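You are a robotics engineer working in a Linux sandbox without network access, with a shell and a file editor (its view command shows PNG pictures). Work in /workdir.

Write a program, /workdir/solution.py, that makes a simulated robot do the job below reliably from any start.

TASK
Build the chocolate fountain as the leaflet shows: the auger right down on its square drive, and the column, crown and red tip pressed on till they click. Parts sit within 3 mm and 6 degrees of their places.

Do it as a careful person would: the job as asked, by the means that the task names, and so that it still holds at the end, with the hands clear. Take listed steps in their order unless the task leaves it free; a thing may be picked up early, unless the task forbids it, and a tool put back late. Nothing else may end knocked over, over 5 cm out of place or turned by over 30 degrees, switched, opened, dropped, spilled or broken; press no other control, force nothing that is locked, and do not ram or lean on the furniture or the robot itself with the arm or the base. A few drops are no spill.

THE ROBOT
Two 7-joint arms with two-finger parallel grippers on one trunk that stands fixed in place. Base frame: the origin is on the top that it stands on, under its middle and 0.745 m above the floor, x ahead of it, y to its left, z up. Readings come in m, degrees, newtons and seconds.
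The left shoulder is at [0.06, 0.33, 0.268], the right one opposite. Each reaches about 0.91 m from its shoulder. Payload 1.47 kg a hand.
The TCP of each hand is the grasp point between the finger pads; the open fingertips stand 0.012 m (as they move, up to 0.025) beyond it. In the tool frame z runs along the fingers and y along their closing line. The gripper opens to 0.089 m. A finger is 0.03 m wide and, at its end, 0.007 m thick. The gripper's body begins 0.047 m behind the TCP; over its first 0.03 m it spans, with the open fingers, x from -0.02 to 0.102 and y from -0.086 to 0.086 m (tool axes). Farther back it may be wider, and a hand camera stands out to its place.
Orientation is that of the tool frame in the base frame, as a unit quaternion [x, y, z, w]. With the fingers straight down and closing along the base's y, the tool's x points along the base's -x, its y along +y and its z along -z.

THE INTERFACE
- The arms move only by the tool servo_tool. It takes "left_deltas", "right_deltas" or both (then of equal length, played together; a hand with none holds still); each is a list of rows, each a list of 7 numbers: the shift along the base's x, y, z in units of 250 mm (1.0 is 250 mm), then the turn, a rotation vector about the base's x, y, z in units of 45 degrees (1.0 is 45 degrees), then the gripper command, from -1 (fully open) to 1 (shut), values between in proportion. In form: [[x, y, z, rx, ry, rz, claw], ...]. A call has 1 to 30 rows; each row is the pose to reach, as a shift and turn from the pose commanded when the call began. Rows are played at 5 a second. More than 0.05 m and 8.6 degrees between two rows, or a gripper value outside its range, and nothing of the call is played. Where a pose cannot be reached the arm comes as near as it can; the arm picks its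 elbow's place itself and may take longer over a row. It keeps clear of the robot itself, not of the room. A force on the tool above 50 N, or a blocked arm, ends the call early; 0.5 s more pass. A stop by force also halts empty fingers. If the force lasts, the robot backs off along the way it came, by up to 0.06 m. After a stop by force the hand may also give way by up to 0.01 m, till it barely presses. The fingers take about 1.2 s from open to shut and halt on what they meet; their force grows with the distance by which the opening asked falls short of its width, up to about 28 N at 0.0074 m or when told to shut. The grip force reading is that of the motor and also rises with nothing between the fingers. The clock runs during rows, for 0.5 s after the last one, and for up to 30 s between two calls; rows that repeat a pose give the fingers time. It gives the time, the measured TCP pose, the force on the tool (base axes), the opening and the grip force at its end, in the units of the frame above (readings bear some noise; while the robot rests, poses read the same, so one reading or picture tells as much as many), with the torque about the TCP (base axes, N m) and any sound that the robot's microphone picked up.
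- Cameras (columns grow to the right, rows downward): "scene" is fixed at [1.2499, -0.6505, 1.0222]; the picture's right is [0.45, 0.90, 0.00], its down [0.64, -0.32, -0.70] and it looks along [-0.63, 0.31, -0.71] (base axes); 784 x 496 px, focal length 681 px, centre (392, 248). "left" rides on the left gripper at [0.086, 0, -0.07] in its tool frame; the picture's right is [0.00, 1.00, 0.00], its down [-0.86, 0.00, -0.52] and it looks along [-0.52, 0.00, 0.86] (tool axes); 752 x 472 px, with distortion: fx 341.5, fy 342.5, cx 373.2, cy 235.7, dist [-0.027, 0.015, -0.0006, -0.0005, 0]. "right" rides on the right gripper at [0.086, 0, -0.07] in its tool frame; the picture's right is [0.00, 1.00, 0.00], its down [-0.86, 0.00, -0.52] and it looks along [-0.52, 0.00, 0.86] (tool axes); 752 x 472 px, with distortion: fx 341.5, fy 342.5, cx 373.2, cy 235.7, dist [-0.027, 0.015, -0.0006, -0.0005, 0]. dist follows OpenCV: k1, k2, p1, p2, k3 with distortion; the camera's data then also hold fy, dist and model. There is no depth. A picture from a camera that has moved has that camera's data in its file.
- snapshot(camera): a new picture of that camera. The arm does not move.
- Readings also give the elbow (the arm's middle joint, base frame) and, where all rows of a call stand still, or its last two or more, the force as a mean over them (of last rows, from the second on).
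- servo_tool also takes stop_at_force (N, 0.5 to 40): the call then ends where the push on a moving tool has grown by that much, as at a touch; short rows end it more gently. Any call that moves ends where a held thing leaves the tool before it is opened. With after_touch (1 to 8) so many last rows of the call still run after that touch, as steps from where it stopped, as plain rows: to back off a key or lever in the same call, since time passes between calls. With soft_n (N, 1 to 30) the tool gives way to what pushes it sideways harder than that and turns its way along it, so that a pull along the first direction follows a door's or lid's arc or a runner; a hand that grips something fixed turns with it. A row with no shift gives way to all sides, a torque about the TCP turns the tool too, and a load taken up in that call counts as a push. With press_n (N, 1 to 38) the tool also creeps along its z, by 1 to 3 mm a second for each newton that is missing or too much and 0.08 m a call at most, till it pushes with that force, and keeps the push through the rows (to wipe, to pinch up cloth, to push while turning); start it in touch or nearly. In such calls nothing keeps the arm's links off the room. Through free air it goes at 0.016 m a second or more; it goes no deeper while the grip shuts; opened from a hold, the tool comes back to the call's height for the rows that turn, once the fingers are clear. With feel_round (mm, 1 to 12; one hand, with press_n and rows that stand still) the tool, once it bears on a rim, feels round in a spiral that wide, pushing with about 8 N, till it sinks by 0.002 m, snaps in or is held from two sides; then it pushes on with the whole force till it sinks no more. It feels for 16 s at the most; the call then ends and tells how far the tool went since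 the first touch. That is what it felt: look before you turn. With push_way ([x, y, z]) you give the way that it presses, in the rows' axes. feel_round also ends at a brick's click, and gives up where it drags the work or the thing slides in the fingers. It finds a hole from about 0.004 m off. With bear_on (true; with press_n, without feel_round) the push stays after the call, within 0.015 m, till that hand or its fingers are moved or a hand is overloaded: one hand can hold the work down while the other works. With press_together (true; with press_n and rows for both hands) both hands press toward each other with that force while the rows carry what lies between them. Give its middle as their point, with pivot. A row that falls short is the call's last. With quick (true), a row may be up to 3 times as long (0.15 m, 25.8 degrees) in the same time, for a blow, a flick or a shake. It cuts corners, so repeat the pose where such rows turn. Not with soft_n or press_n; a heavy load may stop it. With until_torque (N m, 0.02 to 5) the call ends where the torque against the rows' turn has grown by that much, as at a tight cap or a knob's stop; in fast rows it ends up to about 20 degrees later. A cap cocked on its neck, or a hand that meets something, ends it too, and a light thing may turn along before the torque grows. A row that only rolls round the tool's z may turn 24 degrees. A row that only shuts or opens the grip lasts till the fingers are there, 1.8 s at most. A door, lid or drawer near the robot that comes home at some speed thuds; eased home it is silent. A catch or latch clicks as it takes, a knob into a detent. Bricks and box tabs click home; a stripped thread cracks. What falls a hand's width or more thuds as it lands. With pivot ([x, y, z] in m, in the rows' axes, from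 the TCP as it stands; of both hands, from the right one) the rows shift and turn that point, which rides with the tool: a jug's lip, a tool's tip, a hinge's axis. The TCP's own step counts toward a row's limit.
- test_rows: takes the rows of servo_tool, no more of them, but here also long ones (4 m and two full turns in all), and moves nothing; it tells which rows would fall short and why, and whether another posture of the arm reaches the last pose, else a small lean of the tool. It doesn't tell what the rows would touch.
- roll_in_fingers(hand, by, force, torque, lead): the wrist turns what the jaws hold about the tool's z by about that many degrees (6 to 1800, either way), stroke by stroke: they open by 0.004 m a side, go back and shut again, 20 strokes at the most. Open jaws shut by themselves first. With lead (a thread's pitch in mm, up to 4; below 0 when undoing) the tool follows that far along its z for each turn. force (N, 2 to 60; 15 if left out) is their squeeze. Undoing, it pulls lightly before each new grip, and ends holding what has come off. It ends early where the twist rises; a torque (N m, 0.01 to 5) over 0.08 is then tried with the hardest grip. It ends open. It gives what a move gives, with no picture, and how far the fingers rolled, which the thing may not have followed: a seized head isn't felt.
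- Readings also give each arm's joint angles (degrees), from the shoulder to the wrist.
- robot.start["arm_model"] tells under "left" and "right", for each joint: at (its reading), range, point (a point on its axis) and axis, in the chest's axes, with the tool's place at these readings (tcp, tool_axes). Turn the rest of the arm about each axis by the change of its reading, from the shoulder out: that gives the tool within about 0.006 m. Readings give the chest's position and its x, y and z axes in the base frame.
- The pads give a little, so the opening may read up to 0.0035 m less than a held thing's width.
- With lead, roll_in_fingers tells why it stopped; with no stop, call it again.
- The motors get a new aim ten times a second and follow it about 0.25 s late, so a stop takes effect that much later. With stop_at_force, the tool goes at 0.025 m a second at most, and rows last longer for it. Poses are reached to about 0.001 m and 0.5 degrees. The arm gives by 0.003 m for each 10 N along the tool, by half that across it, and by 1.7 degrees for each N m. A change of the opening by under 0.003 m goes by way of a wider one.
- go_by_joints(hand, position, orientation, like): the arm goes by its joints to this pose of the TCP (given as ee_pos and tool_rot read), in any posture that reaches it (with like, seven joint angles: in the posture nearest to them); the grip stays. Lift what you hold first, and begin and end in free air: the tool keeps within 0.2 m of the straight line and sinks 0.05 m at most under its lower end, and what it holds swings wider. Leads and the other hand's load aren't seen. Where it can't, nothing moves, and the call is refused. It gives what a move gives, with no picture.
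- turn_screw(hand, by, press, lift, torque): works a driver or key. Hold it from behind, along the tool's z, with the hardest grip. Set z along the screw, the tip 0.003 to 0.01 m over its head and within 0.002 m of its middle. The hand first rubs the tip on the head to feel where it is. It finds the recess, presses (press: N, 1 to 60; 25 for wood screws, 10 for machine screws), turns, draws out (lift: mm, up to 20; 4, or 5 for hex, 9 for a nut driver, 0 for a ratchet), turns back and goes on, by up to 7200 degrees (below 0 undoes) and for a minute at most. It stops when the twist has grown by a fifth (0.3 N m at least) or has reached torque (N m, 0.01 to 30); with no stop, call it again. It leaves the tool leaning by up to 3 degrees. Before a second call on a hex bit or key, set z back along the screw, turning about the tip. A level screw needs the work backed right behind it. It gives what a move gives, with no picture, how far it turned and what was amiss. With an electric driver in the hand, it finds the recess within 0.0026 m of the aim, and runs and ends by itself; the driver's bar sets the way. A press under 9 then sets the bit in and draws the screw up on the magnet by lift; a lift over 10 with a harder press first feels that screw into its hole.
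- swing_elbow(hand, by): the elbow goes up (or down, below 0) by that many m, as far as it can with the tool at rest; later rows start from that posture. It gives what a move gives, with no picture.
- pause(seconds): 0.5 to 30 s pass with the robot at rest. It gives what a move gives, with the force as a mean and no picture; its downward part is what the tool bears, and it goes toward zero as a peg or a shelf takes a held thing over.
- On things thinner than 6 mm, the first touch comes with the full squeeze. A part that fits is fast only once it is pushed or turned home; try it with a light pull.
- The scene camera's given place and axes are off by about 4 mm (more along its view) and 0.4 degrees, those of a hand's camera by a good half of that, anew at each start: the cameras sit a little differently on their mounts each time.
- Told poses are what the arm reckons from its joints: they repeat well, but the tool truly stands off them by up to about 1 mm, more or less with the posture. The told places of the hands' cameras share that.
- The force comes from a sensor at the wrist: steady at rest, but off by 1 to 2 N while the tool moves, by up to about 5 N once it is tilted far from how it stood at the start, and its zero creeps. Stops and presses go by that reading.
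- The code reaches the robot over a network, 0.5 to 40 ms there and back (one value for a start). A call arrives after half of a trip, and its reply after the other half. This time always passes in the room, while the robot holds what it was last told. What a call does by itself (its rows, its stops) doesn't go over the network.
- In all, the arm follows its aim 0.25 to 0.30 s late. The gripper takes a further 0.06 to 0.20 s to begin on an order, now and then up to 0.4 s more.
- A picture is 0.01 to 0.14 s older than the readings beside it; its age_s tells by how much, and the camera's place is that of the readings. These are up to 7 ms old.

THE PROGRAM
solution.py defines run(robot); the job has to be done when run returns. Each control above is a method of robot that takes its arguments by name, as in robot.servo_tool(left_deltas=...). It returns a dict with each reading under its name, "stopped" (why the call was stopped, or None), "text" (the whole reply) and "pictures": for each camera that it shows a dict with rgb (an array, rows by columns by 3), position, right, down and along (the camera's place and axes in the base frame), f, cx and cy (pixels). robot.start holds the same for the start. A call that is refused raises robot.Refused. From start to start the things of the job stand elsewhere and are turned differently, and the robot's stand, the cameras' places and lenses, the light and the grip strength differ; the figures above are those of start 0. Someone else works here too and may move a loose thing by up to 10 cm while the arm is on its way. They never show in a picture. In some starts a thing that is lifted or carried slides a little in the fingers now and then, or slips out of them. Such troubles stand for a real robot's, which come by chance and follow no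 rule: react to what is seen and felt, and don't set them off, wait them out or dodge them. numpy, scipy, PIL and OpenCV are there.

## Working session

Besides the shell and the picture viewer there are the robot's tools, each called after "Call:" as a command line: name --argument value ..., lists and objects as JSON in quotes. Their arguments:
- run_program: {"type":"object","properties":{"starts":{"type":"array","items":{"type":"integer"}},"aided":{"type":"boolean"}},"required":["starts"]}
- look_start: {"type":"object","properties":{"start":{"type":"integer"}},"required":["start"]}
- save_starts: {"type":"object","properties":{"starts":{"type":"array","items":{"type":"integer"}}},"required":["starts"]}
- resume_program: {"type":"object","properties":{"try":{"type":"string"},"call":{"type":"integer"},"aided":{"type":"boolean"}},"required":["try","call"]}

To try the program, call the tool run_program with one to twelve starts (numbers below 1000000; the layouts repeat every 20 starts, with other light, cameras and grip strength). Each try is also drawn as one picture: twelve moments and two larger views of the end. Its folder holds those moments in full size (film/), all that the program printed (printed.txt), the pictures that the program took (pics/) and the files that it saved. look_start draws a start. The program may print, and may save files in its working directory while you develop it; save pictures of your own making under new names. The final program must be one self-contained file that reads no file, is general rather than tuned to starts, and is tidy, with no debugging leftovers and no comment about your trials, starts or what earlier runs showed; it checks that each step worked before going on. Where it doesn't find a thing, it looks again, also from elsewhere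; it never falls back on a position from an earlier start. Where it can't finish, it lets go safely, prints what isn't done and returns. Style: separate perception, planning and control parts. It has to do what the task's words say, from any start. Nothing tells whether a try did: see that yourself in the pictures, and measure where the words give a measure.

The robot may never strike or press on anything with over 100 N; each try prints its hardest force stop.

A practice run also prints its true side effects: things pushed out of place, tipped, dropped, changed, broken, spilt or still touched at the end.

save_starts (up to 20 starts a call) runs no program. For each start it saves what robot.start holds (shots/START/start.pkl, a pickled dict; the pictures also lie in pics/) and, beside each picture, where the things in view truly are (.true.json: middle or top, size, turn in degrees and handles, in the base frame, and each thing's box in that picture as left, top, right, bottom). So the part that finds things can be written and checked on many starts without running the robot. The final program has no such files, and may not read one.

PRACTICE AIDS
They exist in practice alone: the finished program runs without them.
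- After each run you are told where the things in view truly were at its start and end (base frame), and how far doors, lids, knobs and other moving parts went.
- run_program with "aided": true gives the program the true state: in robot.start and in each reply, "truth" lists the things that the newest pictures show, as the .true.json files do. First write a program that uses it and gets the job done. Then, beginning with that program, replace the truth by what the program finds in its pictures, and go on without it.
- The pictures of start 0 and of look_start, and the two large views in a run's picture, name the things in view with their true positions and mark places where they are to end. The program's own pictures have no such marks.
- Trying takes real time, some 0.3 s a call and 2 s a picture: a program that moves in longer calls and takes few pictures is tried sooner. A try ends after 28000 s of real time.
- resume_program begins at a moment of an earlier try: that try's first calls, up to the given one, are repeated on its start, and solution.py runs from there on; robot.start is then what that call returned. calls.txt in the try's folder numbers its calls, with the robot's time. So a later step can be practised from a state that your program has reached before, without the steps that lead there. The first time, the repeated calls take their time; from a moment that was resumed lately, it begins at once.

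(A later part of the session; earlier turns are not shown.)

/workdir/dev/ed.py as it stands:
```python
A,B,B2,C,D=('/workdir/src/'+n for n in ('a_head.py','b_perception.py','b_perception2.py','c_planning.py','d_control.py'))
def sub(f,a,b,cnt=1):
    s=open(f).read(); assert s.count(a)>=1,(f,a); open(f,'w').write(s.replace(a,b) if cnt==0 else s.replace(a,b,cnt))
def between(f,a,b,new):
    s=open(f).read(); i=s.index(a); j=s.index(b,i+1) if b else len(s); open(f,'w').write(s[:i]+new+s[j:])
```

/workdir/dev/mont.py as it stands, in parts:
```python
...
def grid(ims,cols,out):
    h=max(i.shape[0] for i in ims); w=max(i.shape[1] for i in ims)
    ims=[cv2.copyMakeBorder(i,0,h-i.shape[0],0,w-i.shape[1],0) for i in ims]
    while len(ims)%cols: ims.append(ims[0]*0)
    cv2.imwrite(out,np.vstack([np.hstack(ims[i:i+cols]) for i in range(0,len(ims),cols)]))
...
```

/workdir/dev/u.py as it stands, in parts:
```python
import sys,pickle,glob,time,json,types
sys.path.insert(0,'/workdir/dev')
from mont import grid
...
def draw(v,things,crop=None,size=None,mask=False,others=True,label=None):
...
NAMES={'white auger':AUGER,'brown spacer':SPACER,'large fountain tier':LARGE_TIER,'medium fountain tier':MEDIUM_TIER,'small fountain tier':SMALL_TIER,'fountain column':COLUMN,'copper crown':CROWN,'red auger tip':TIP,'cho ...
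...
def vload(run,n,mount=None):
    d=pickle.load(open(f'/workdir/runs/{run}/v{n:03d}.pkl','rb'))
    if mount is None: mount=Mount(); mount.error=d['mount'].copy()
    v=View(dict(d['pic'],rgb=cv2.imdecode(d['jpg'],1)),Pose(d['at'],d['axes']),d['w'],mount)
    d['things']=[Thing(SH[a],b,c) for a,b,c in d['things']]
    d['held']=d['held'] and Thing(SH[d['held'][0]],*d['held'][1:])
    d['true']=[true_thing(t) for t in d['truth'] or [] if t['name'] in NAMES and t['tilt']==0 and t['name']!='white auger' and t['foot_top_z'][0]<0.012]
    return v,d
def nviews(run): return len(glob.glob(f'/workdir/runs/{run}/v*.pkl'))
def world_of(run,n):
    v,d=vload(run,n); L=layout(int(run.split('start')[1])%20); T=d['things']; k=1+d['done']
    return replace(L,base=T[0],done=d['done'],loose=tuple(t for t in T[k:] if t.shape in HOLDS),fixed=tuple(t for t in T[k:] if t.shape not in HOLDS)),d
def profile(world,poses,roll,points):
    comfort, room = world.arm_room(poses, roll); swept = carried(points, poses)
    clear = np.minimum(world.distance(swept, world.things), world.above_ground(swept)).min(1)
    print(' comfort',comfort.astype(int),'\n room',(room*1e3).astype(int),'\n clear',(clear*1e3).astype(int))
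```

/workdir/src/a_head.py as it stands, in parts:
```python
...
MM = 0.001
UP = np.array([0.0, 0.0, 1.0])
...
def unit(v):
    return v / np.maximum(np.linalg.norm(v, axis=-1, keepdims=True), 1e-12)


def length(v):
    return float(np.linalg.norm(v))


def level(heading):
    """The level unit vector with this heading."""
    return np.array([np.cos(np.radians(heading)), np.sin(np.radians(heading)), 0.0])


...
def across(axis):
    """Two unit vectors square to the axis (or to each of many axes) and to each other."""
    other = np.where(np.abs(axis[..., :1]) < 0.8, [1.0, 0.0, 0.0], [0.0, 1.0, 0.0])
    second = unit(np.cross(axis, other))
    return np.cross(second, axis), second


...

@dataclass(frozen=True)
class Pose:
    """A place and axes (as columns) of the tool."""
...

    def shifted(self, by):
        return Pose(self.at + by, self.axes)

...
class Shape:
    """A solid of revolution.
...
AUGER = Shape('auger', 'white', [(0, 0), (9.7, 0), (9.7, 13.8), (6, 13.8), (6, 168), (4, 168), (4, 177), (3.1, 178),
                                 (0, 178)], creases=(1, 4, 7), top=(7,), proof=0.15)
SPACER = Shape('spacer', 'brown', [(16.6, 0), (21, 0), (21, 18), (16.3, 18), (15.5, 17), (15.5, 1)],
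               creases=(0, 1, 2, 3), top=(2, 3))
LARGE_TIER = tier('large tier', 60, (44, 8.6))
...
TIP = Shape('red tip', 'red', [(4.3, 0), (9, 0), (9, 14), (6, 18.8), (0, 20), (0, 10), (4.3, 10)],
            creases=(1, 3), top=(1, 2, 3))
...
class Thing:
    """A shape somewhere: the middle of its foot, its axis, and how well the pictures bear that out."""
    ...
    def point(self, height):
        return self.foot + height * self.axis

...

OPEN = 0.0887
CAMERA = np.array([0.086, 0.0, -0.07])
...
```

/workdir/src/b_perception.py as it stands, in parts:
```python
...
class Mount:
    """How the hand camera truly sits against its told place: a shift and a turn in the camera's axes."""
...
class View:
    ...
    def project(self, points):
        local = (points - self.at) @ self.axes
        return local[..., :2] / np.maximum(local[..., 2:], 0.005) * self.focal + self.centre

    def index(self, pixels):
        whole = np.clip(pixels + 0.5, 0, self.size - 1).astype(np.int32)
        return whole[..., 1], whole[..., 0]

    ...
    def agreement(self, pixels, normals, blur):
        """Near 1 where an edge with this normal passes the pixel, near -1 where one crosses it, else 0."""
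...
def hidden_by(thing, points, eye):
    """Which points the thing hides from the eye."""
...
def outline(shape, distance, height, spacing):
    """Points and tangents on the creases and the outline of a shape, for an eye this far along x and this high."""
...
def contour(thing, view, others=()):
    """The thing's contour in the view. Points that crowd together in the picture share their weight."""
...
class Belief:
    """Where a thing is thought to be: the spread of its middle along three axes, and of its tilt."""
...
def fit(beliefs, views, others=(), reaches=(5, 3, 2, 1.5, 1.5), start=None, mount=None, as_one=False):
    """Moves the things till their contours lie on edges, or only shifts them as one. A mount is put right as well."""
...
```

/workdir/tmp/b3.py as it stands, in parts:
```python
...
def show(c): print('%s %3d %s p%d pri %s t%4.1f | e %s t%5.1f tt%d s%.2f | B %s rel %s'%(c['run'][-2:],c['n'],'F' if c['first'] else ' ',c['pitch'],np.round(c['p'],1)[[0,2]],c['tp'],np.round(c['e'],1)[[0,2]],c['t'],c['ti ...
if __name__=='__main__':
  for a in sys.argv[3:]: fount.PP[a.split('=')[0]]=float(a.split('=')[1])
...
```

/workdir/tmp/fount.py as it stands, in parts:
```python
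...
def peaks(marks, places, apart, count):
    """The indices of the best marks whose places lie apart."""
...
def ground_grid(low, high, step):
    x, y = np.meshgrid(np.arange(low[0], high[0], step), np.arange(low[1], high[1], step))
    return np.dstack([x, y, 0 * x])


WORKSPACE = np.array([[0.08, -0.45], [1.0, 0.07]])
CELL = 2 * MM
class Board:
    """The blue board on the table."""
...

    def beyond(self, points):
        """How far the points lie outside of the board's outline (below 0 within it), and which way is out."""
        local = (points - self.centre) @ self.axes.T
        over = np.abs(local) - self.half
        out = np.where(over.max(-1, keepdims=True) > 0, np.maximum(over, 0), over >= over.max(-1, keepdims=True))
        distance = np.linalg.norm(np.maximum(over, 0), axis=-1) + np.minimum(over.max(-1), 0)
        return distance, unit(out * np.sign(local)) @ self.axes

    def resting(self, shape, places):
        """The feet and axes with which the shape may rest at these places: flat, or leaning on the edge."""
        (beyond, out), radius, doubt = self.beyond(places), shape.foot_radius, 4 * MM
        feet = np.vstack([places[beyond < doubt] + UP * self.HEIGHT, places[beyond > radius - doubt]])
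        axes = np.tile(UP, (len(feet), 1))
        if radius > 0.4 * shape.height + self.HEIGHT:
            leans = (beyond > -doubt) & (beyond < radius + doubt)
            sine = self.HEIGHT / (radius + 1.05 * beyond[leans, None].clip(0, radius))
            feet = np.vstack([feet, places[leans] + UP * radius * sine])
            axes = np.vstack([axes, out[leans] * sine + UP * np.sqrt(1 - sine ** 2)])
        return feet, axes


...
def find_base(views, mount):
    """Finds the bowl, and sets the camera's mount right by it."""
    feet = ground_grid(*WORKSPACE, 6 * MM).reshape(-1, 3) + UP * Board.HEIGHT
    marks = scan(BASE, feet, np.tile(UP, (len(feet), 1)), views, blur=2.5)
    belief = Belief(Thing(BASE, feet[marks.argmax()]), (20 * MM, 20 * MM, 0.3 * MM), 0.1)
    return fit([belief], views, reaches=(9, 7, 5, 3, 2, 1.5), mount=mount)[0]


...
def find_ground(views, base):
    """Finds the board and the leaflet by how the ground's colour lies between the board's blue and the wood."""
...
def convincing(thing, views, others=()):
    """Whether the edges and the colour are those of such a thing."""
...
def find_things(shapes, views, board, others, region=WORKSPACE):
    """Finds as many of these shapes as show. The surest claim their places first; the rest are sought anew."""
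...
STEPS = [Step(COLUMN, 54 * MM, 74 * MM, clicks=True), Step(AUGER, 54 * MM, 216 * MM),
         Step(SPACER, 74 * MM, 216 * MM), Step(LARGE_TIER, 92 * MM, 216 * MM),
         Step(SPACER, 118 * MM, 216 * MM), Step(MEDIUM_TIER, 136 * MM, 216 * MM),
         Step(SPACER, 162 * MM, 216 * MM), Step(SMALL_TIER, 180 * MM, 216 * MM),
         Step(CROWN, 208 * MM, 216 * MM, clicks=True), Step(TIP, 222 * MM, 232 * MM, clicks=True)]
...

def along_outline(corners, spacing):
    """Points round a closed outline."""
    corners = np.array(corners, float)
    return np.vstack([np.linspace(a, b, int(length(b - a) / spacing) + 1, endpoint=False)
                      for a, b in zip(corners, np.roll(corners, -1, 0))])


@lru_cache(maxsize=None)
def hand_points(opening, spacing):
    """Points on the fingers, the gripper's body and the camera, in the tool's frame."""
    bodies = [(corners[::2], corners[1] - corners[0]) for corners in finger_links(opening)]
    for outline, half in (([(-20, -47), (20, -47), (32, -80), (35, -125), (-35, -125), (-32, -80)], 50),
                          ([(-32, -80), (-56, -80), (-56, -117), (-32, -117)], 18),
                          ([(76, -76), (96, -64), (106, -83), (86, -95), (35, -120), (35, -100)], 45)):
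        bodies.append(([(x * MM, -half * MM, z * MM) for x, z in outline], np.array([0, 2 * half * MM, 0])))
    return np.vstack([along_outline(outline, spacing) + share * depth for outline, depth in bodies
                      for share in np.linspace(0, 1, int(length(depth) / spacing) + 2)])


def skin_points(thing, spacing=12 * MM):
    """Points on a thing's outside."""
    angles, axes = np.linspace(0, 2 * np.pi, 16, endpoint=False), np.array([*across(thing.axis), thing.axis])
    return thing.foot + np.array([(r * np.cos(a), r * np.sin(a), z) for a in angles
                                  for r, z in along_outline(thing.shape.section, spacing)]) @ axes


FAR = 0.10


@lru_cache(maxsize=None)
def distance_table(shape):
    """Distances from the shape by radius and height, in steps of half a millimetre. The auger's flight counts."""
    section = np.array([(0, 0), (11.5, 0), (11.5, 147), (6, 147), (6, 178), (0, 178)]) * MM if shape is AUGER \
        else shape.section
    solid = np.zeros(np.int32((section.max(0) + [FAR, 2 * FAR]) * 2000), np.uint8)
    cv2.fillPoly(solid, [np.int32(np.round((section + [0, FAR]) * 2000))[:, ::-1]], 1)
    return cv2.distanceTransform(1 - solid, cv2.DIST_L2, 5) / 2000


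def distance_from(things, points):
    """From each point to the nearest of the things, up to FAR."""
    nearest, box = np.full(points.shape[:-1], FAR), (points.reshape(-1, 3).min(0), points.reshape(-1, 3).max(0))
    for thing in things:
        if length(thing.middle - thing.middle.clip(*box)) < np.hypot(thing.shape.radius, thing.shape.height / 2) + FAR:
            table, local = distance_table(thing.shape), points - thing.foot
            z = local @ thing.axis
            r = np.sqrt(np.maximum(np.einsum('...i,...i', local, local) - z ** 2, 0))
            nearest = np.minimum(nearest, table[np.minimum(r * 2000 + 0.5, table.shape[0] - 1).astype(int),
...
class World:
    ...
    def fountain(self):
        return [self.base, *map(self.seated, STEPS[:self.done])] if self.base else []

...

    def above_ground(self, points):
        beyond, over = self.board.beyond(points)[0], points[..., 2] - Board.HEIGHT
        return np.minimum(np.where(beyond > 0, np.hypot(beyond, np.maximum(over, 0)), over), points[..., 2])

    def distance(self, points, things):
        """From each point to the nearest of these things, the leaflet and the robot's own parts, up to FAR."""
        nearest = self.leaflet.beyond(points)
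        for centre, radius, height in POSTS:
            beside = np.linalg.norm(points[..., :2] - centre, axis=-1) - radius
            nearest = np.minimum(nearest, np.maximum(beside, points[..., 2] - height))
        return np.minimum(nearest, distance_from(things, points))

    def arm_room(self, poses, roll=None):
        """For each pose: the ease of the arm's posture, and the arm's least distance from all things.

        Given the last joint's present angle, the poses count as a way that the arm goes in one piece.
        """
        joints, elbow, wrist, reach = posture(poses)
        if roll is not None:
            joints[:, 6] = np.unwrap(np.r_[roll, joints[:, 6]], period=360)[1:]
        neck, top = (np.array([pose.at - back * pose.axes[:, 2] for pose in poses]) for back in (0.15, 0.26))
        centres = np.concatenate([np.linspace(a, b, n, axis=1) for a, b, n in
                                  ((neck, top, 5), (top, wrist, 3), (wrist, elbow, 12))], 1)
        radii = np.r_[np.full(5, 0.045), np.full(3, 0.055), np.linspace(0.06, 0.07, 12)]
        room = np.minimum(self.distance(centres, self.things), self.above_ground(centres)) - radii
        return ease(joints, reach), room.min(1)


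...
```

```bash
cd /workdir && export OMP_NUM_THREADS=1; cat > tmp/e6.py <<'E'
import sys; sys.path.insert(0,'/workdir/dev')
from ed import *
c=open(C).read()
def cut(a,b):
    global c
    i=c.index(a); j=c.index(b,i); s=c[i:j]; c=c[:i]+c[j:]; return s
geo=cut("def along_outline(","@lru_cache(maxsize=None)\ndef hand_points")+cut("def skin_points(","@dataclass(frozen=True)\nclass World")
above=cut("    def above_ground(self, points):","    def distance(self")
c=c.replace("self.above_ground(","self.board.above(").replace("world.above_ground(","world.board.above(")
open(C,'w').write(c)
geo=geo.replace('''def skin_points(thing, spacing=12 * MM):
    """Points on a thing's outside."""
    angles, axes = np.linspace(0, 2 * np.pi, 16, endpoint=False), np.array([*across(thing.axis), thing.axis])
    return thing.foot + np.array([(r * np.cos(a), r * np.sin(a), z) for a in angles
                                  for r, z in along_outline(thing.shape.section, spacing)]) @ axes
''','''def skin_points(thing, spacing=12 * MM, round_about=16):
    """Points on a thing's outside."""
    angles, (r, z) = np.linspace(0, 2 * np.pi, round_about, endpoint=False), along_outline(thing.shape.section, spacing).T
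    local = np.dstack([np.outer(np.cos(angles), r), np.outer(np.sin(angles), r), np.tile(z, (round_about, 1))])
    return thing.foot + local.reshape(-1, 3) @ np.array([*across(thing.axis), thing.axis])
''')
sub(A,"OPEN = 0.0887",geo+"OPEN = 0.0887")
sub(B2,"    def resting(self",'''    def above(self, points):
        """How far the points are from the board and the table."""
        beyond, over = self.beyond(points)[0], points[..., 2] - self.HEIGHT
        return np.minimum(np.where(beyond > 0, np.hypot(beyond, np.maximum(over, 0)), over), points[..., 2])

    def resting(self''')
open(B2,'a').write('''


@lru_cache(maxsize=None)
def far_contours(shape, count=28):
    """For eyes 4 degrees apart, from below to above: as many points of the shape's contour, and their tangents."""
    thing, contours = Thing(shape, -UP * shape.height / 2), []
    for elevation in np.radians(np.linspace(-89.9, 89.9, 46)):
        eye = 0.4 * np.array([np.cos(elevation), 0, np.sin(elevation)])
        points, tangents = outline(shape, eye[0], eye[2] + shape.height / 2, 2 * MM)
        seen = np.flatnonzero(~hidden_by(thing, points + thing.foot, eye))
        points, tangents = points[seen] + thing.foot, tangents[seen]
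        flat = np.cross(points, unit(eye))
        weights = np.cumsum(1 / np.exp(-cdist(flat, flat, 'sqeuclidean') / (3 * MM) ** 2).sum(1))
        some = np.searchsorted(weights, (np.arange(count) + 0.5) / count * weights[-1])
        contours.append(np.vstack([points[some], points[some] + 0.5 * MM * tangents[some]]))
    return np.float32(contours)


def free_depths(view, things):
    """For each pixel, how far the view is free of these things; 0 on their own edges, the fingers and the margin."""
    depths = np.full(view.fingers.shape, 9, np.float32)
    for thing in things:
        points = skin_points(thing, 1.5 * MM, int(4000 * thing.shape.radius))
        np.minimum.at(depths, view.index(view.project(points)), np.float32((points - view.at) @ view.axes[:, 2]))
    depths = cv2.morphologyEx(depths, cv2.MORPH_OPEN, np.ones((3, 3))) + 6 * MM
    for thing in things:
        for pixel in contour(thing, view, [other for other in things if other is not thing]).pixels:
            cv2.circle(depths, tuple(np.int32(pixel + 0.5).tolist()), 2, 0, -1)
    depths[view.fingers] = depths[:4] = depths[-4:] = depths[:, :4] = depths[:, -4:] = 0
    return depths


def rough_marks(shape, middles, axes, views, depths, blur):
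    """For each of many middles and axes: how well the shape's contour there lies on edges that nothing else explains."""
    marks, weights = np.zeros(len(middles)), np.full(len(middles), 0.8)
    for view, free in zip(views, depths):
        centres = view.project(middles)
        shown = np.flatnonzero(((centres > -30) & (centres < view.size + 30)).all(1))
        for some in np.array_split(shown, len(shown) // 2000 + 1):
            toward, axis = unit(view.at - middles[some]), axes[some]
            sine = (toward * axis).sum(1).clip(-1, 1)
            second = unit(np.cross(axis, toward))
            frames = np.float32(np.stack([np.cross(second, axis), second, axis], 1) @ view.axes)
            local = far_contours(shape)[np.int32(np.degrees(np.arcsin(sine)) / 4 + 23)] @ frames
            local += np.float32((middles[some] - view.at) @ view.axes)[:, None]
            pixels, further = np.split(local[..., :2] / local[..., 2:] * np.float32(view.focal) + np.float32(view.centre), 2, 1)
            seen = local[:, :pixels.shape[1], 2] < free[view.index(pixels)]
            normals = unit(further - pixels)[..., ::-1] * np.float32([1, -1])
            marks[some] += (view.agreement(pixels, normals, blur) * seen).mean(1)
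            weights[some] += seen.mean(1)
    return marks / weights


def throws(shape, board, things, random, count=PP['N']):
    """Middles and axes at random where a dropped shape may lie: on open ground, against a thing, or up the fountain."""
    kind = random.choice(3, count, p=(0.45, 0.45, 0.1))
    size = np.hypot(shape.radius, shape.height / 2)
    middles = np.c_[random.uniform(*WORKSPACE, (count, 2)), np.zeros(count)]
    reach = np.array([thing.shape.radius + size for thing in things]) * [thing.foot[2] < 0.03 for thing in things]
    near = np.where(kind == 1, random.choice(len(things), count, p=reach ** 4 / (reach ** 4).sum()), 0)
    around = level(random.uniform(0, 360, count)) * np.sqrt(random.uniform(size=(count, 1)))
    around *= np.where(kind == 1, reach[near], 0.03 * random.uniform(size=count))[:, None]
    middles[kind > 0] = (np.array([thing.middle for thing in things])[near] * [1, 1, 0] + around)[kind > 0]
    tilts = np.where(kind == 0, random.choice([0, 0.5, 0.5, 0.5, 1], count),
                     np.where(random.uniform(size=count) < 0.3, 0.5, random.uniform(size=count) ** 2))
    axes = level(random.uniform(0, 360, count)) * np.sin(np.pi * tilts)[:, None] + UP * np.cos(np.pi * tilts)[:, None]
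    cells = ground_grid(WORKSPACE[0] - 0.1, WORKSPACE[1] + 0.1, 4 * MM)
    heights = Board.HEIGHT * (board.beyond(cells)[0] < 0)

    def cell_of(points):
        return tuple(np.clip(np.int32((points[..., k] - cells[0, 0, k]) / (4 * MM) + 0.5), 0, heights.shape[1 - k] - 1)
                     for k in (1, 0))

    for thing in things:
        if thing.foot[2] < 0.03:
            skin = skin_points(thing, 3 * MM, int(2500 * thing.shape.radius))
            np.maximum.at(heights, cell_of(skin), skin[:, 2])
    skin = skin_points(Thing(shape, -UP * shape.height / 2), 0.04, 8)
    for some in np.array_split(np.arange(count), count // 2000):
        points = middles[some, None] + skin @ np.stack([*across(axes[some]), axes[some]], 1)
        middles[some, 2] = (heights[cell_of(points)] - points[..., 2]).max(1)
    middles[:, 2] += (kind == 2) * random.uniform(size=count) ** 2 * 0.2
    return middles, axes


def at_rest(thing, board, others):
    """Whether the thing touches the ground or another thing, and sinks into neither."""
    skin = skin_points(thing, 4 * MM, 24)
    to_ground, to_others = board.above(skin), distance_from(others, skin)
    return -5 * MM < to_ground.min() and min(to_ground.min(), to_others.min()) < 5 * MM and (to_others == 0).mean() < 0.08


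def find_fallen(shape, views, board, others):
    """Seeks a shape that may lie anywhere and anyhow: the best of many random tries climb to where they fit."""
    random, depths = np.random.default_rng(len(views)), [free_depths(view, others) for view in views]
    middles, axes = throws(shape, board, others, random)
    marks = rough_marks(shape, middles, axes, views, depths, 2.5)
    for keep, step, blur in ((3000, 4, 2.5), (1500, 3, 2.5), (800, 2.5, 1.5), (400, 2, 1.5), (300, 1.5, 1.5), (200, 1, 1.0), (200, 0.7, 1.0)):
        best = np.argsort(-marks)[:keep]
        draws = random.normal(size=(2, keep, 14, 3)) * np.linspace(0, step * MM, 14)[:, None]
        middles = (middles[best, None] + draws[0]).reshape(-1, 3)
        axes = unit(axes[best, None] + draws[1] / max(shape.radius, shape.height / 2)).reshape(-1, 3)
        marks = rough_marks(shape, middles, axes, views, depths, blur)
        best = marks.reshape(keep, -1).argmax(1) + 14 * np.arange(keep)
        middles, axes, marks = middles[best], axes[best], marks[best]
    found = []
    for k in peaks(marks, middles + axes * 0.01, 6 * MM, 8):
        for axis in (axes[k], -axes[k]):
            start = Thing(shape, middles[k] - axis * shape.height / 2, axis)
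            found += fit([Belief(start, (5 * MM,) * 3, 10)], views, others, reaches=(4, 3, 2, 1.5))
    if PP.get('all'): return found
    found = [thing for thing in found if at_rest(thing, board, others) and convincing(thing, views, others)]
    return max(found, key=lambda thing: thing.support, default=None)
''')
sub(B2,"WORKSPACE = ","PP = dict(N=300000)\nWORKSPACE = ")
sub(A,"""    return np.array([np.cos(np.radians(heading)), np.sin(np.radians(heading)), 0.0])""","""    return np.stack([np.cos(np.radians(heading)), np.sin(np.radians(heading)), 0.0 * heading], -1)""")
sub(A,"with this heading.","with this heading (or with each of many).")
sub('/workdir/dev/u.py',"world.above_ground(","world.board.above(")
E
python3 tmp/e6.py; cat > dev/drops.py <<'E'
import sys; sys.path.insert(0,'/workdir/dev')
from u import *
def load(run,first=None,count=10):
    n=nviews(run); first=first or n-9; VD=[vload(run,k) for k in range(first,first+count)]; T={}
    for v,d in VD:
        for t in d['truth']:
            if t['name'] in NAMES: T[(t['name'],round(t['centre'][0],2),round(t['centre'][1],2),round(t['centre'][2],2))]=t
    w,d=world_of(run,first); m=Mount(); V0=[vload(run,k,m)[0] for k in range(1,6)]; b=find_base(V0,m); board,leaf=find_ground(V0,b)
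    return [v for v,d in VD],replace(w,board=board,leaflet=leaf,loose=()),list(T.values())
if __name__=='__main__':
    fount.PP['all']=1
    for run in sys.argv[1:]:
        V,w,T=load(run); V=V[:5]
        want=[s.shape for s in STEPS[w.done:] if s.shape is not AUGER]
        up=find_things(want,V,w.board,w.things); print(run,'done',w.done)
        def err(t):
            x=min([x for x in T if NAMES[x['name']] is t.shape] or [dict(centre=[9,9,9],tilt=-1)],key=lambda x:length(t.middle-x['centre'])); return '%s@%s t%.0f s%.2f e%.1f tt%d'%(t.shape.name,np.round(t.middle*1e3),t.tilt,t.support,length(t.middle-x['centre'])*1e3,x['tilt'])
        for t in up: print('  up',err(t)); want.remove(t.shape)
        if w.done<2: want.append(AUGER)
        for s in want:
            t0=time.time(); O=[*w.things,*up]; F=find_fallen(s,V,w.board,O); F.sort(key=lambda t:-t.support)
            print('  FALLEN',s.name,'%.0fs'%(time.time()-t0),[(np.round(np.array(x['centre'])*1e3).tolist(),x['tilt']) for x in T if NAMES[x['name']] is s])
            for t in F[:3]: print('       ',err(t),at_rest(t,w.board,O),convincing(t,V,O))
E
(python3 dev/drops.py 013_start1000 > tmp/o0 2>&1 &  python3 dev/drops.py 013_start1002 013_start1003 > tmp/o1 2>&1; wait); cat tmp/o0 tmp/o1 | sed 's/  */ /g'
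```

```text
013_start1000 done 0
 up spacer@[ 281. -205. 18.] t0 s0.80 e2.2 tt0
 up spacer@[ 768. -159. 18.] t0 s0.79 e2.8 tt0
 up spacer@[ 389. -201. 18.] t1 s0.72 e1.4 tt180
 up large tier@[ 377. -115. 23.] t0 s0.69 e1.5 tt0
 up small tier@[ 180. -292. 23.] t0 s0.68 e2.3 tt0
 up medium tier@[607. -93. 22.] t0 s0.67 e2.5 tt0
 FALLEN column 8s [([667.0, -766.0, -730.0], 90)]
 column@[603. -32. 31.] t88 s0.52 e1058.9 tt90 False False
 column@[595. 8. 4.] t94 s0.52 e1069.1 tt90 False False
 column@[595. 8. 4.] t86 s0.52 e1069.0 tt90 False False
 FALLEN crown 8s [([569.0, -285.0, 103.0], 0)]
 crown@[ 569. -288. 102.] t1 s0.78 e2.6 tt0 True True
 crown@[630. 58. 35.] t61 s0.65 e354.5 tt0 False False
 crown@[636. 59. 33.] t63 s0.64 e357.9 tt0 False False
 FALLEN red tip 8s [([521.0, -267.0, 74.0], 0)]
 red tip@[ 521. -269. 74.] t2 s0.56 e2.5 tt0 False True
 red tip@[ 521. -269. 74.] t2 s0.55 e2.5 tt0 False True
 red tip@[ 521. -270. 68.] t178 s0.50 e6.8 tt0 False True
 FALLEN auger 9s [([718.0, -105.0, 106.0], 16)]
 auger@[518. -37. 11.] t90 s0.58 e232.0 tt16 False False
 auger@[627. 27. -0.] t90 s0.58 e192.5 tt16 False False
 auger@[510. -37. 12.] t88 s0.57 e238.6 tt16 False False
013_start1002 done 3
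 up spacer@[ 429. -222. 18.] t1 s0.79 e0.9 tt0
 up crown@[ 716. -354. 18.] t32 s0.77 e2.1 tt33
 up small tier@[ 378. -128. 22.] t0 s0.65 e1.3 tt0
 up medium tier@[ 523. -118. 23.] t2 s0.50 e152.8 tt7
 FALLEN large tier 9s [([523.0, -118.0, 25.0], 175)]
 large tier@[ 524. -118. 23.] t175 s0.81 e1.9 tt175 False True
 large tier@[ 523. -117. 30.] t168 s0.59 e5.5 tt175 False True
 large tier@[ 522. -119. 48.] t5 s0.53 e22.7 tt175 True True
 FALLEN spacer 8s [([590.0, -256.0, 93.0], 0), ([549.0, -277.0, 84.0], 90), ([429.0, -222.0, 19.0], 0)]
 spacer@[ 429. -222. 18.] t1 s0.79 e1.1 tt0 False True
 spacer@[ 429. -222. 18.] t179 s0.78 e1.0 tt0 False True
 spacer@[ 430. -223. 19.] t1 s0.78 e1.4 tt0 False True
 FALLEN red tip 8s [([552.0, -101.0, 19.0], 90)]
 red tip@[769. 49. 18.] t74 s0.49 e264.3 tt90 False False
 red tip@[771. 50. 19.] t112 s0.48 e266.2 tt90 False False
 red tip@[ 379. -133. 37.] t70 s0.42 e177.1 tt90 True False
013_start1003 done 5
 up crown@[ 651. -329. 18.] t0 s0.85 e1.5 tt0
 up spacer@[ 695. -257. 18.] t1 s0.75 e1.0 tt0
 up medium tier@[ 649. -117. 22.] t0 s0.69 e1.0 tt0
 up small tier@[ 340. -146. 23.] t0 s0.67 e1.2 tt0
 FALLEN red tip 8s [([595.0, -194.0, 19.0], 90)]
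 red tip@[ 649. -327. 22.] t58 s0.51 e143.8 tt90 True False
 red tip@[ 652. -329. 18.] t118 s0.49 e146.6 tt90 True False
 red tip@[ 335. -145. 32.] t58 s0.47 e265.4 tt90 True False
```

```bash
cd /workdir && export OMP_NUM_THREADS=1; cat > tmp/s5.py <<'E'
import sys; sys.path.insert(0,'/workdir/dev')
from drops import *
ims=[]
for run,c,s in [('013_start1002',(552,-101,19),TIP),('013_start1003',(595,-194,19),TIP),('013_start1002',(549,-277,84),SPACER),('013_start1002',(523,-118,25),LARGE_TIER)]:
    V,w,T=load(run)
    for v in V:
        t=Thing(Shape('x','red',[(0,0),(s.radius*1.5e3,0),(s.radius*1.5e3,30),(0,30)],(),()),np.array(c)*MM-UP*0.015)
        ims.append(draw(v,[],crop=t,size=180))
grid(ims,10,'/workdir/tmp/a.png')
E
python3 tmp/s5.py
```

```text
(no output)
```

View /workdir/tmp/a.png

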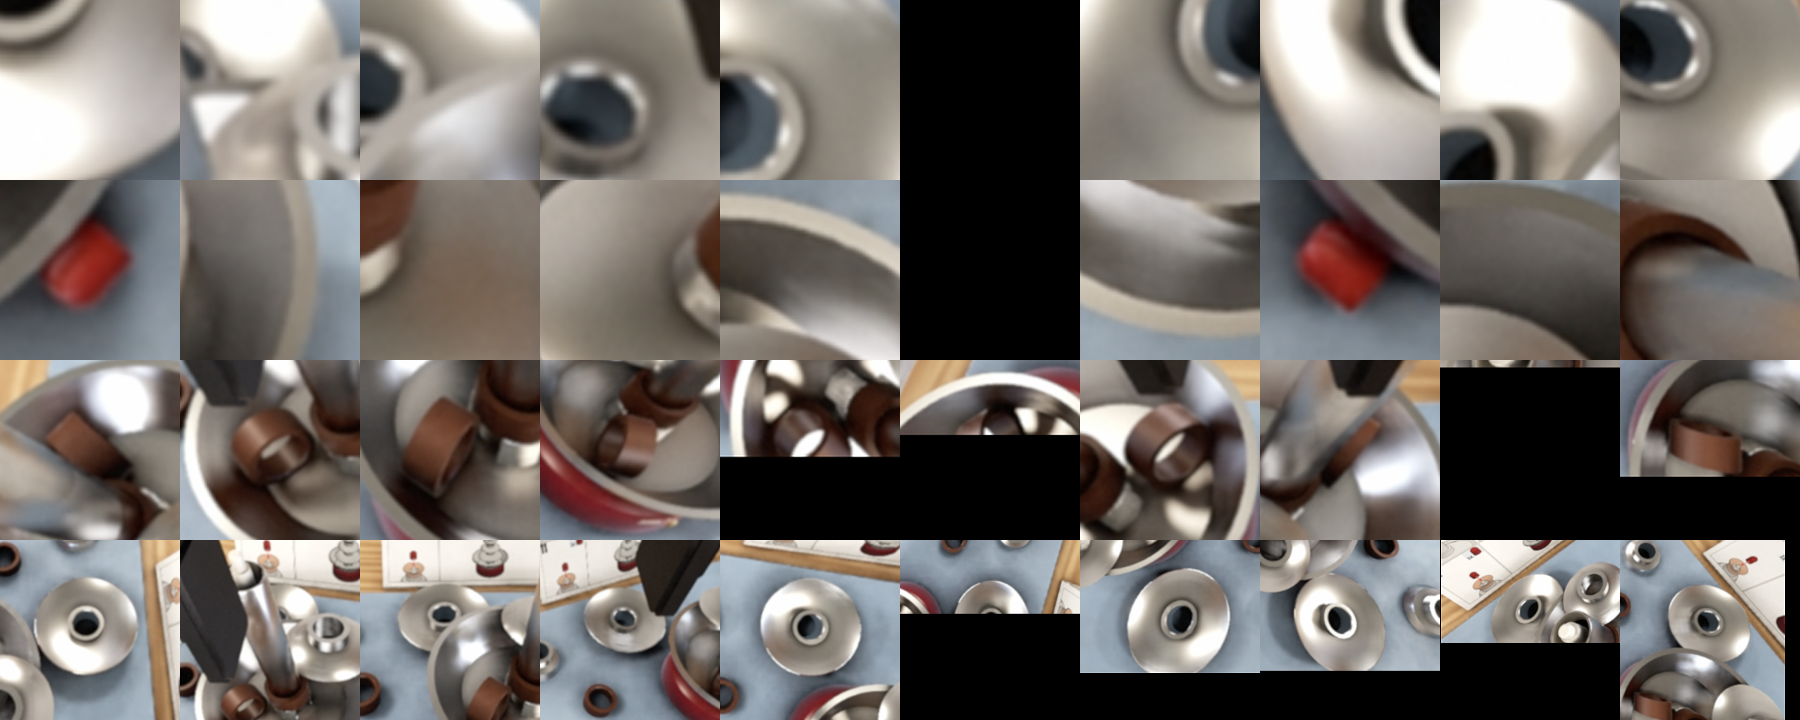

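```bash
cd /workdir && export OMP_NUM_THREADS=1; cat > tmp/e7.py <<'E'
import sys; sys.path.insert(0,'/workdir/dev')
from ed import *
sub(A,"""    return cv2.distanceTransform(1 - solid, cv2.DIST_L2, 5) / 2000""","""    return (cv2.distanceTransform(1 - solid, cv2.DIST_L2, 5) - cv2.distanceTransform(solid, cv2.DIST_L2, 5)) / 2000""")
sub(A,"Distances from the shape by radius and height, in steps of half a millimetre.","Distances from the shape (below 0 within) by radius and height, in half millimetres.")
between(B2,"def free_depths(","def rough_marks(",'''def free_depths(view, world):
    """For each pixel, how far the view is free of known things; 0 on their edges, the leaflet and the fingers."""
    depths = np.full(view.fingers.shape, 9, np.float32)
    for thing in world.things:
        points = skin_points(thing, 1.5 * MM, int(4000 * thing.shape.radius))
        np.minimum.at(depths, view.index(view.project(points)), np.float32((points - view.at) @ view.axes[:, 2]))
    depths = cv2.morphologyEx(depths, cv2.MORPH_OPEN, np.ones((3, 3))) + 6 * MM
    for thing in world.things:
        for pixel in contour(thing, view, [other for other in world.things if other is not thing]).pixels:
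            cv2.circle(depths, tuple(np.int32(pixel + 0.5).tolist()), 2, 0, -1)
    face = world.leaflet.face()
    face = view.project(face[(face - view.at) @ view.axes[:, 2] > 0.02])
    leaflet = np.zeros(depths.shape, np.uint8)
    if len(face):
        cv2.fillConvexPoly(leaflet, cv2.convexHull(np.int32(face)), 1)
    depths[view.fingers | (leaflet > 0) & (depths > 9)] = 0
    depths[:4] = depths[-4:] = depths[:, :4] = depths[:, -4:] = 0
    return depths


''')
sub(B2,"""    def beyond(self, points):
        along, back""","""    def face(self):
        \"\"\"Points all over its face.\"\"\"
        along, up = np.mgrid[-self.WIDTH / 2:self.WIDTH / 2:20j, -0.005:self.HEIGHT:20j].reshape(2, -1)
        return self.front + np.c_[along, up * np.tan(self.LEAN), up] @ self.axes

    def beyond(self, points):
        along, back""")
between(B2,"def throws(",None,'''def resting_heights(shape, middles, axes, world, on_things):
    """How high the shape's middle is when it is let down on the ground, or also on the things that stand there."""
    low, cell = WORKSPACE[0] - 0.1, 4 * MM
    ground = Board.HEIGHT * (world.board.beyond(ground_grid(low, WORKSPACE[1] + 0.1, cell))[0] < 0).T

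    def cells(points):
        return tuple(np.moveaxis(np.int32((points[..., :2] - low) / cell + 0.5).clip(0, np.array(ground.shape) - 1), -1, 0))

    heights = np.array([ground, ground])
    for thing in world.things:
        skin = skin_points(thing, 3 * MM, int(2500 * thing.shape.radius))
        np.maximum.at(heights[1], cells(skin), skin[:, 2] * (thing.foot[2] < 0.03))
    skin, found = skin_points(Thing(shape, -UP * shape.height / 2), 0.04, 8), []
    for some in np.array_split(np.arange(len(middles)), len(middles) // 2000 + 1):
        points = middles[some, None] + skin @ np.stack([*across(axes[some]), axes[some]], 1)
        found.append((heights[(np.int32(on_things[some, None]), *cells(points))] - points[..., 2]).max(1))
    return np.concatenate(found)


def throws(shape, world, random, count=PP['N']):
    """Random middles and axes with which a dropped shape may lie: in the open, at a thing, or up the fountain."""
    in_open, up_high = np.arange(count) < 0.4 * count, np.arange(count) > 0.92 * count
    places = np.array([thing.middle * [1, 1, 0] for thing in world.things])
    reach = np.array([(thing.shape.radius + np.hypot(shape.radius, shape.height / 2)) * (thing.foot[2] < 0.03)
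                      for thing in world.things])
    near = random.choice(len(places), count, p=reach ** 3 / (reach ** 3).sum()) * ~up_high
    out = np.where(up_high, 0.03 * random.random(count) ** 2, reach[near] * np.sqrt(random.random(count)))
    middles = places[near] + level(random.uniform(0, 360, count)) * out[:, None]
    middles[in_open, :2] = random.uniform(*WORKSPACE, (in_open.sum(), 2))
    tilts = np.pi * np.where(in_open | (random.random(count) < 0.4), random.choice([0, 0.5, 0.5, 0.5, 1], count),
                             random.random(count) ** 2)
    axes = level(random.uniform(0, 360, count)) * np.sin(tilts)[:, None] + UP * np.cos(tilts)[:, None]
    middles[:, 2] = resting_heights(shape, middles, axes, world, random.random(count) < 0.7)
    middles[up_high, 2] = random.uniform(0.06, 0.25, up_high.sum()) + shape.height / 2
    free = (distance_from(world.things, middles) > 4 * MM) & (world.leaflet.beyond(middles) > 0)
    return middles[free], axes[free]


def at_rest(thing, world, doubt):
    """Whether the thing touches the ground or another thing, and sinks into neither."""
    skin = skin_points(thing, 4 * MM, 24)
    to_things = distance_from(world.things, skin)
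    return abs(min(world.board.above(skin).min(), to_things.min())) < doubt and (to_things < 1.5 * MM).mean() < 0.5


def find_fallen(shape, views, world):
    """Seeks a shape that may lie anywhere and anyhow: the best of many random tries climb to where they fit."""
    random, depths = np.random.default_rng(len(views)), [free_depths(view, world) for view in views]
    middles, axes = throws(shape, world, random)
    marks, brood = rough_marks(shape, middles, axes, views, depths, 2.5), 14
    for keep, step, blur in ((3000, 4, 2.5), (1500, 3, 2.5), (800, 2.5, 1.5), (500, 2, 1.5), (400, 1.5, 1.5), (300, 1, 1.0)):
        best = np.argsort(-marks)[:keep]
        draws = random.normal(size=(2, keep, brood, 3)) * np.linspace(0, step * MM, brood)[:, None]
        middles = (middles[best, None] + draws[0]).reshape(-1, 3)
        axes = unit(axes[best, None] + draws[1] / max(shape.radius, shape.height / 2)).reshape(-1, 3)
        marks = rough_marks(shape, middles, axes, views, depths, blur)
        best = marks.reshape(keep, -1).argmax(1) + brood * np.arange(keep)
        middles, axes, marks = middles[best], axes[best], marks[best]
    starts = [Thing(shape, middles[k] - axes[k] * shape.height / 2, axes[k])
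              for k in peaks(marks, middles + axes * 0.01, 5 * MM, 40)]
    found = [fit([Belief(way_up, (5 * MM,) * 3, 10)], views, world.things, reaches=(4, 3, 2, 1.5))[0]
             for start in [start for start in starts if at_rest(start, world, 9 * MM)][:6]
             for way_up in (start, start.upturned())]
    if PP.get('all'): return found
    found = [thing for thing in found if at_rest(thing, world, 5 * MM) and convincing(thing, views, world.things)]
    return max(found, key=lambda thing: thing.support, default=None)
''')
sub(A,"""    def shifted(self, by):
        return replace(""","""    def upturned(self):
        return replace(self, foot=self.point(self.shape.height), axis=-self.axis)

    def shifted(self, by):
        return replace(""")
sub('/workdir/dev/drops.py',"O=[*w.things,*up]; F=find_fallen(s,V,w.board,O)","W=replace(w,loose=tuple(up)); O=W.things; F=find_fallen(s,V,W)")
sub('/workdir/dev/drops.py',"at_rest(t,w.board,O)","at_rest(t,W,5*MM)")
sub('/workdir/dev/drops.py',"up=find_things(want,V,w.board,w.things);","up=[t for t in find_things(want,V,w.board,w.things) if t.support>0.55];")
E
python3 tmp/e7.py; (python3 dev/drops.py 013_start1000 > tmp/o0 2>&1 &  python3 dev/drops.py 013_start1002 013_start1003 > tmp/o1 2>&1; wait); cat tmp/o0 tmp/o1 | sed 's/  */ /g' | grep -v "^ up"
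```

```text
013_start1000 done 0
 FALLEN column 9s [([667.0, -766.0, -730.0], 90)]
 column@[649. -29. 16.] t91 s0.50 e1048.5 tt90 True False
 column@[624. -29. 16.] t89 s0.50 e1049.7 tt90 True False
 column@[625. -29. 16.] t91 s0.49 e1049.7 tt90 True False
 FALLEN crown 8s [([569.0, -285.0, 103.0], 0)]
 crown@[ 569. -288. 102.] t1 s0.78 e2.6 tt0 True True
 crown@[ 288. -207. 22.] t171 s0.58 e302.8 tt0 True False
 crown@[ 287. -206. 19.] t179 s0.56 e304.6 tt0 True False
 FALLEN red tip 8s [([521.0, -267.0, 74.0], 0)]
 red tip@[ 521. -269. 74.] t2 s0.55 e2.5 tt0 True True
 red tip@[ 521. -269. 74.] t2 s0.54 e2.5 tt0 True True
 red tip@[ 521. -269. 68.] t178 s0.49 e6.8 tt0 False True
 FALLEN auger 9s [([718.0, -105.0, 106.0], 16)]
 auger@[501. -37. 11.] t90 s0.58 e246.5 tt16 True False
 auger@[503. -37. 11.] t89 s0.58 e245.4 tt16 True True
 auger@[515. -37. 11.] t90 s0.57 e234.3 tt16 False False
013_start1002 done 3
 FALLEN large tier 8s [([523.0, -118.0, 25.0], 175)]
 large tier@[ 524. -118. 24.] t174 s0.80 e1.7 tt175 True True
 large tier@[ 524. -118. 23.] t175 s0.80 e1.9 tt175 True True
 large tier@[ 524. -118. 23.] t175 s0.80 e1.9 tt175 True True
 FALLEN medium tier 8s [([622.0, -197.0, 109.0], 7)]
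 medium tier@[ 623. -198. 109.] t7 s0.67 e1.2 tt7 True True
 medium tier@[677. -39. 56.] t77 s0.37 e176.0 tt7 True False
 medium tier@[642. -40. 65.] t78 s0.36 e164.4 tt7 False False
 FALLEN spacer 7s [([590.0, -256.0, 93.0], 0), ([549.0, -277.0, 84.0], 90), ([429.0, -222.0, 19.0], 0)]
 spacer@[ 526. -119. 30.] t165 s0.72 e142.3 tt0 False False
 spacer@[ 526. -119. 28.] t12 s0.71 e141.7 tt0 False False
 spacer@[ 525. -119. 27.] t9 s0.71 e140.8 tt0 True False
 FALLEN red tip 7s [([552.0, -101.0, 19.0], 90)]
 red tip@[ 374. -125. 32.] t110 s0.45 e179.8 tt90 True False
 red tip@[ 373. -127. 31.] t62 s0.43 e181.7 tt90 True False
 red tip@[ 380. -129. 34.] t68 s0.41 e174.8 tt90 True False
013_start1003 done 5
 FALLEN red tip 8s [([595.0, -194.0, 19.0], 90)]
 red tip@[ 649. -327. 21.] t63 s0.46 e143.5 tt90 True False
 red tip@[ 652. -328. 19.] t111 s0.46 e145.9 tt90 True False
 red tip@[ 336. -147. 34.] t58 s0.45 e263.3 tt90 True False
```

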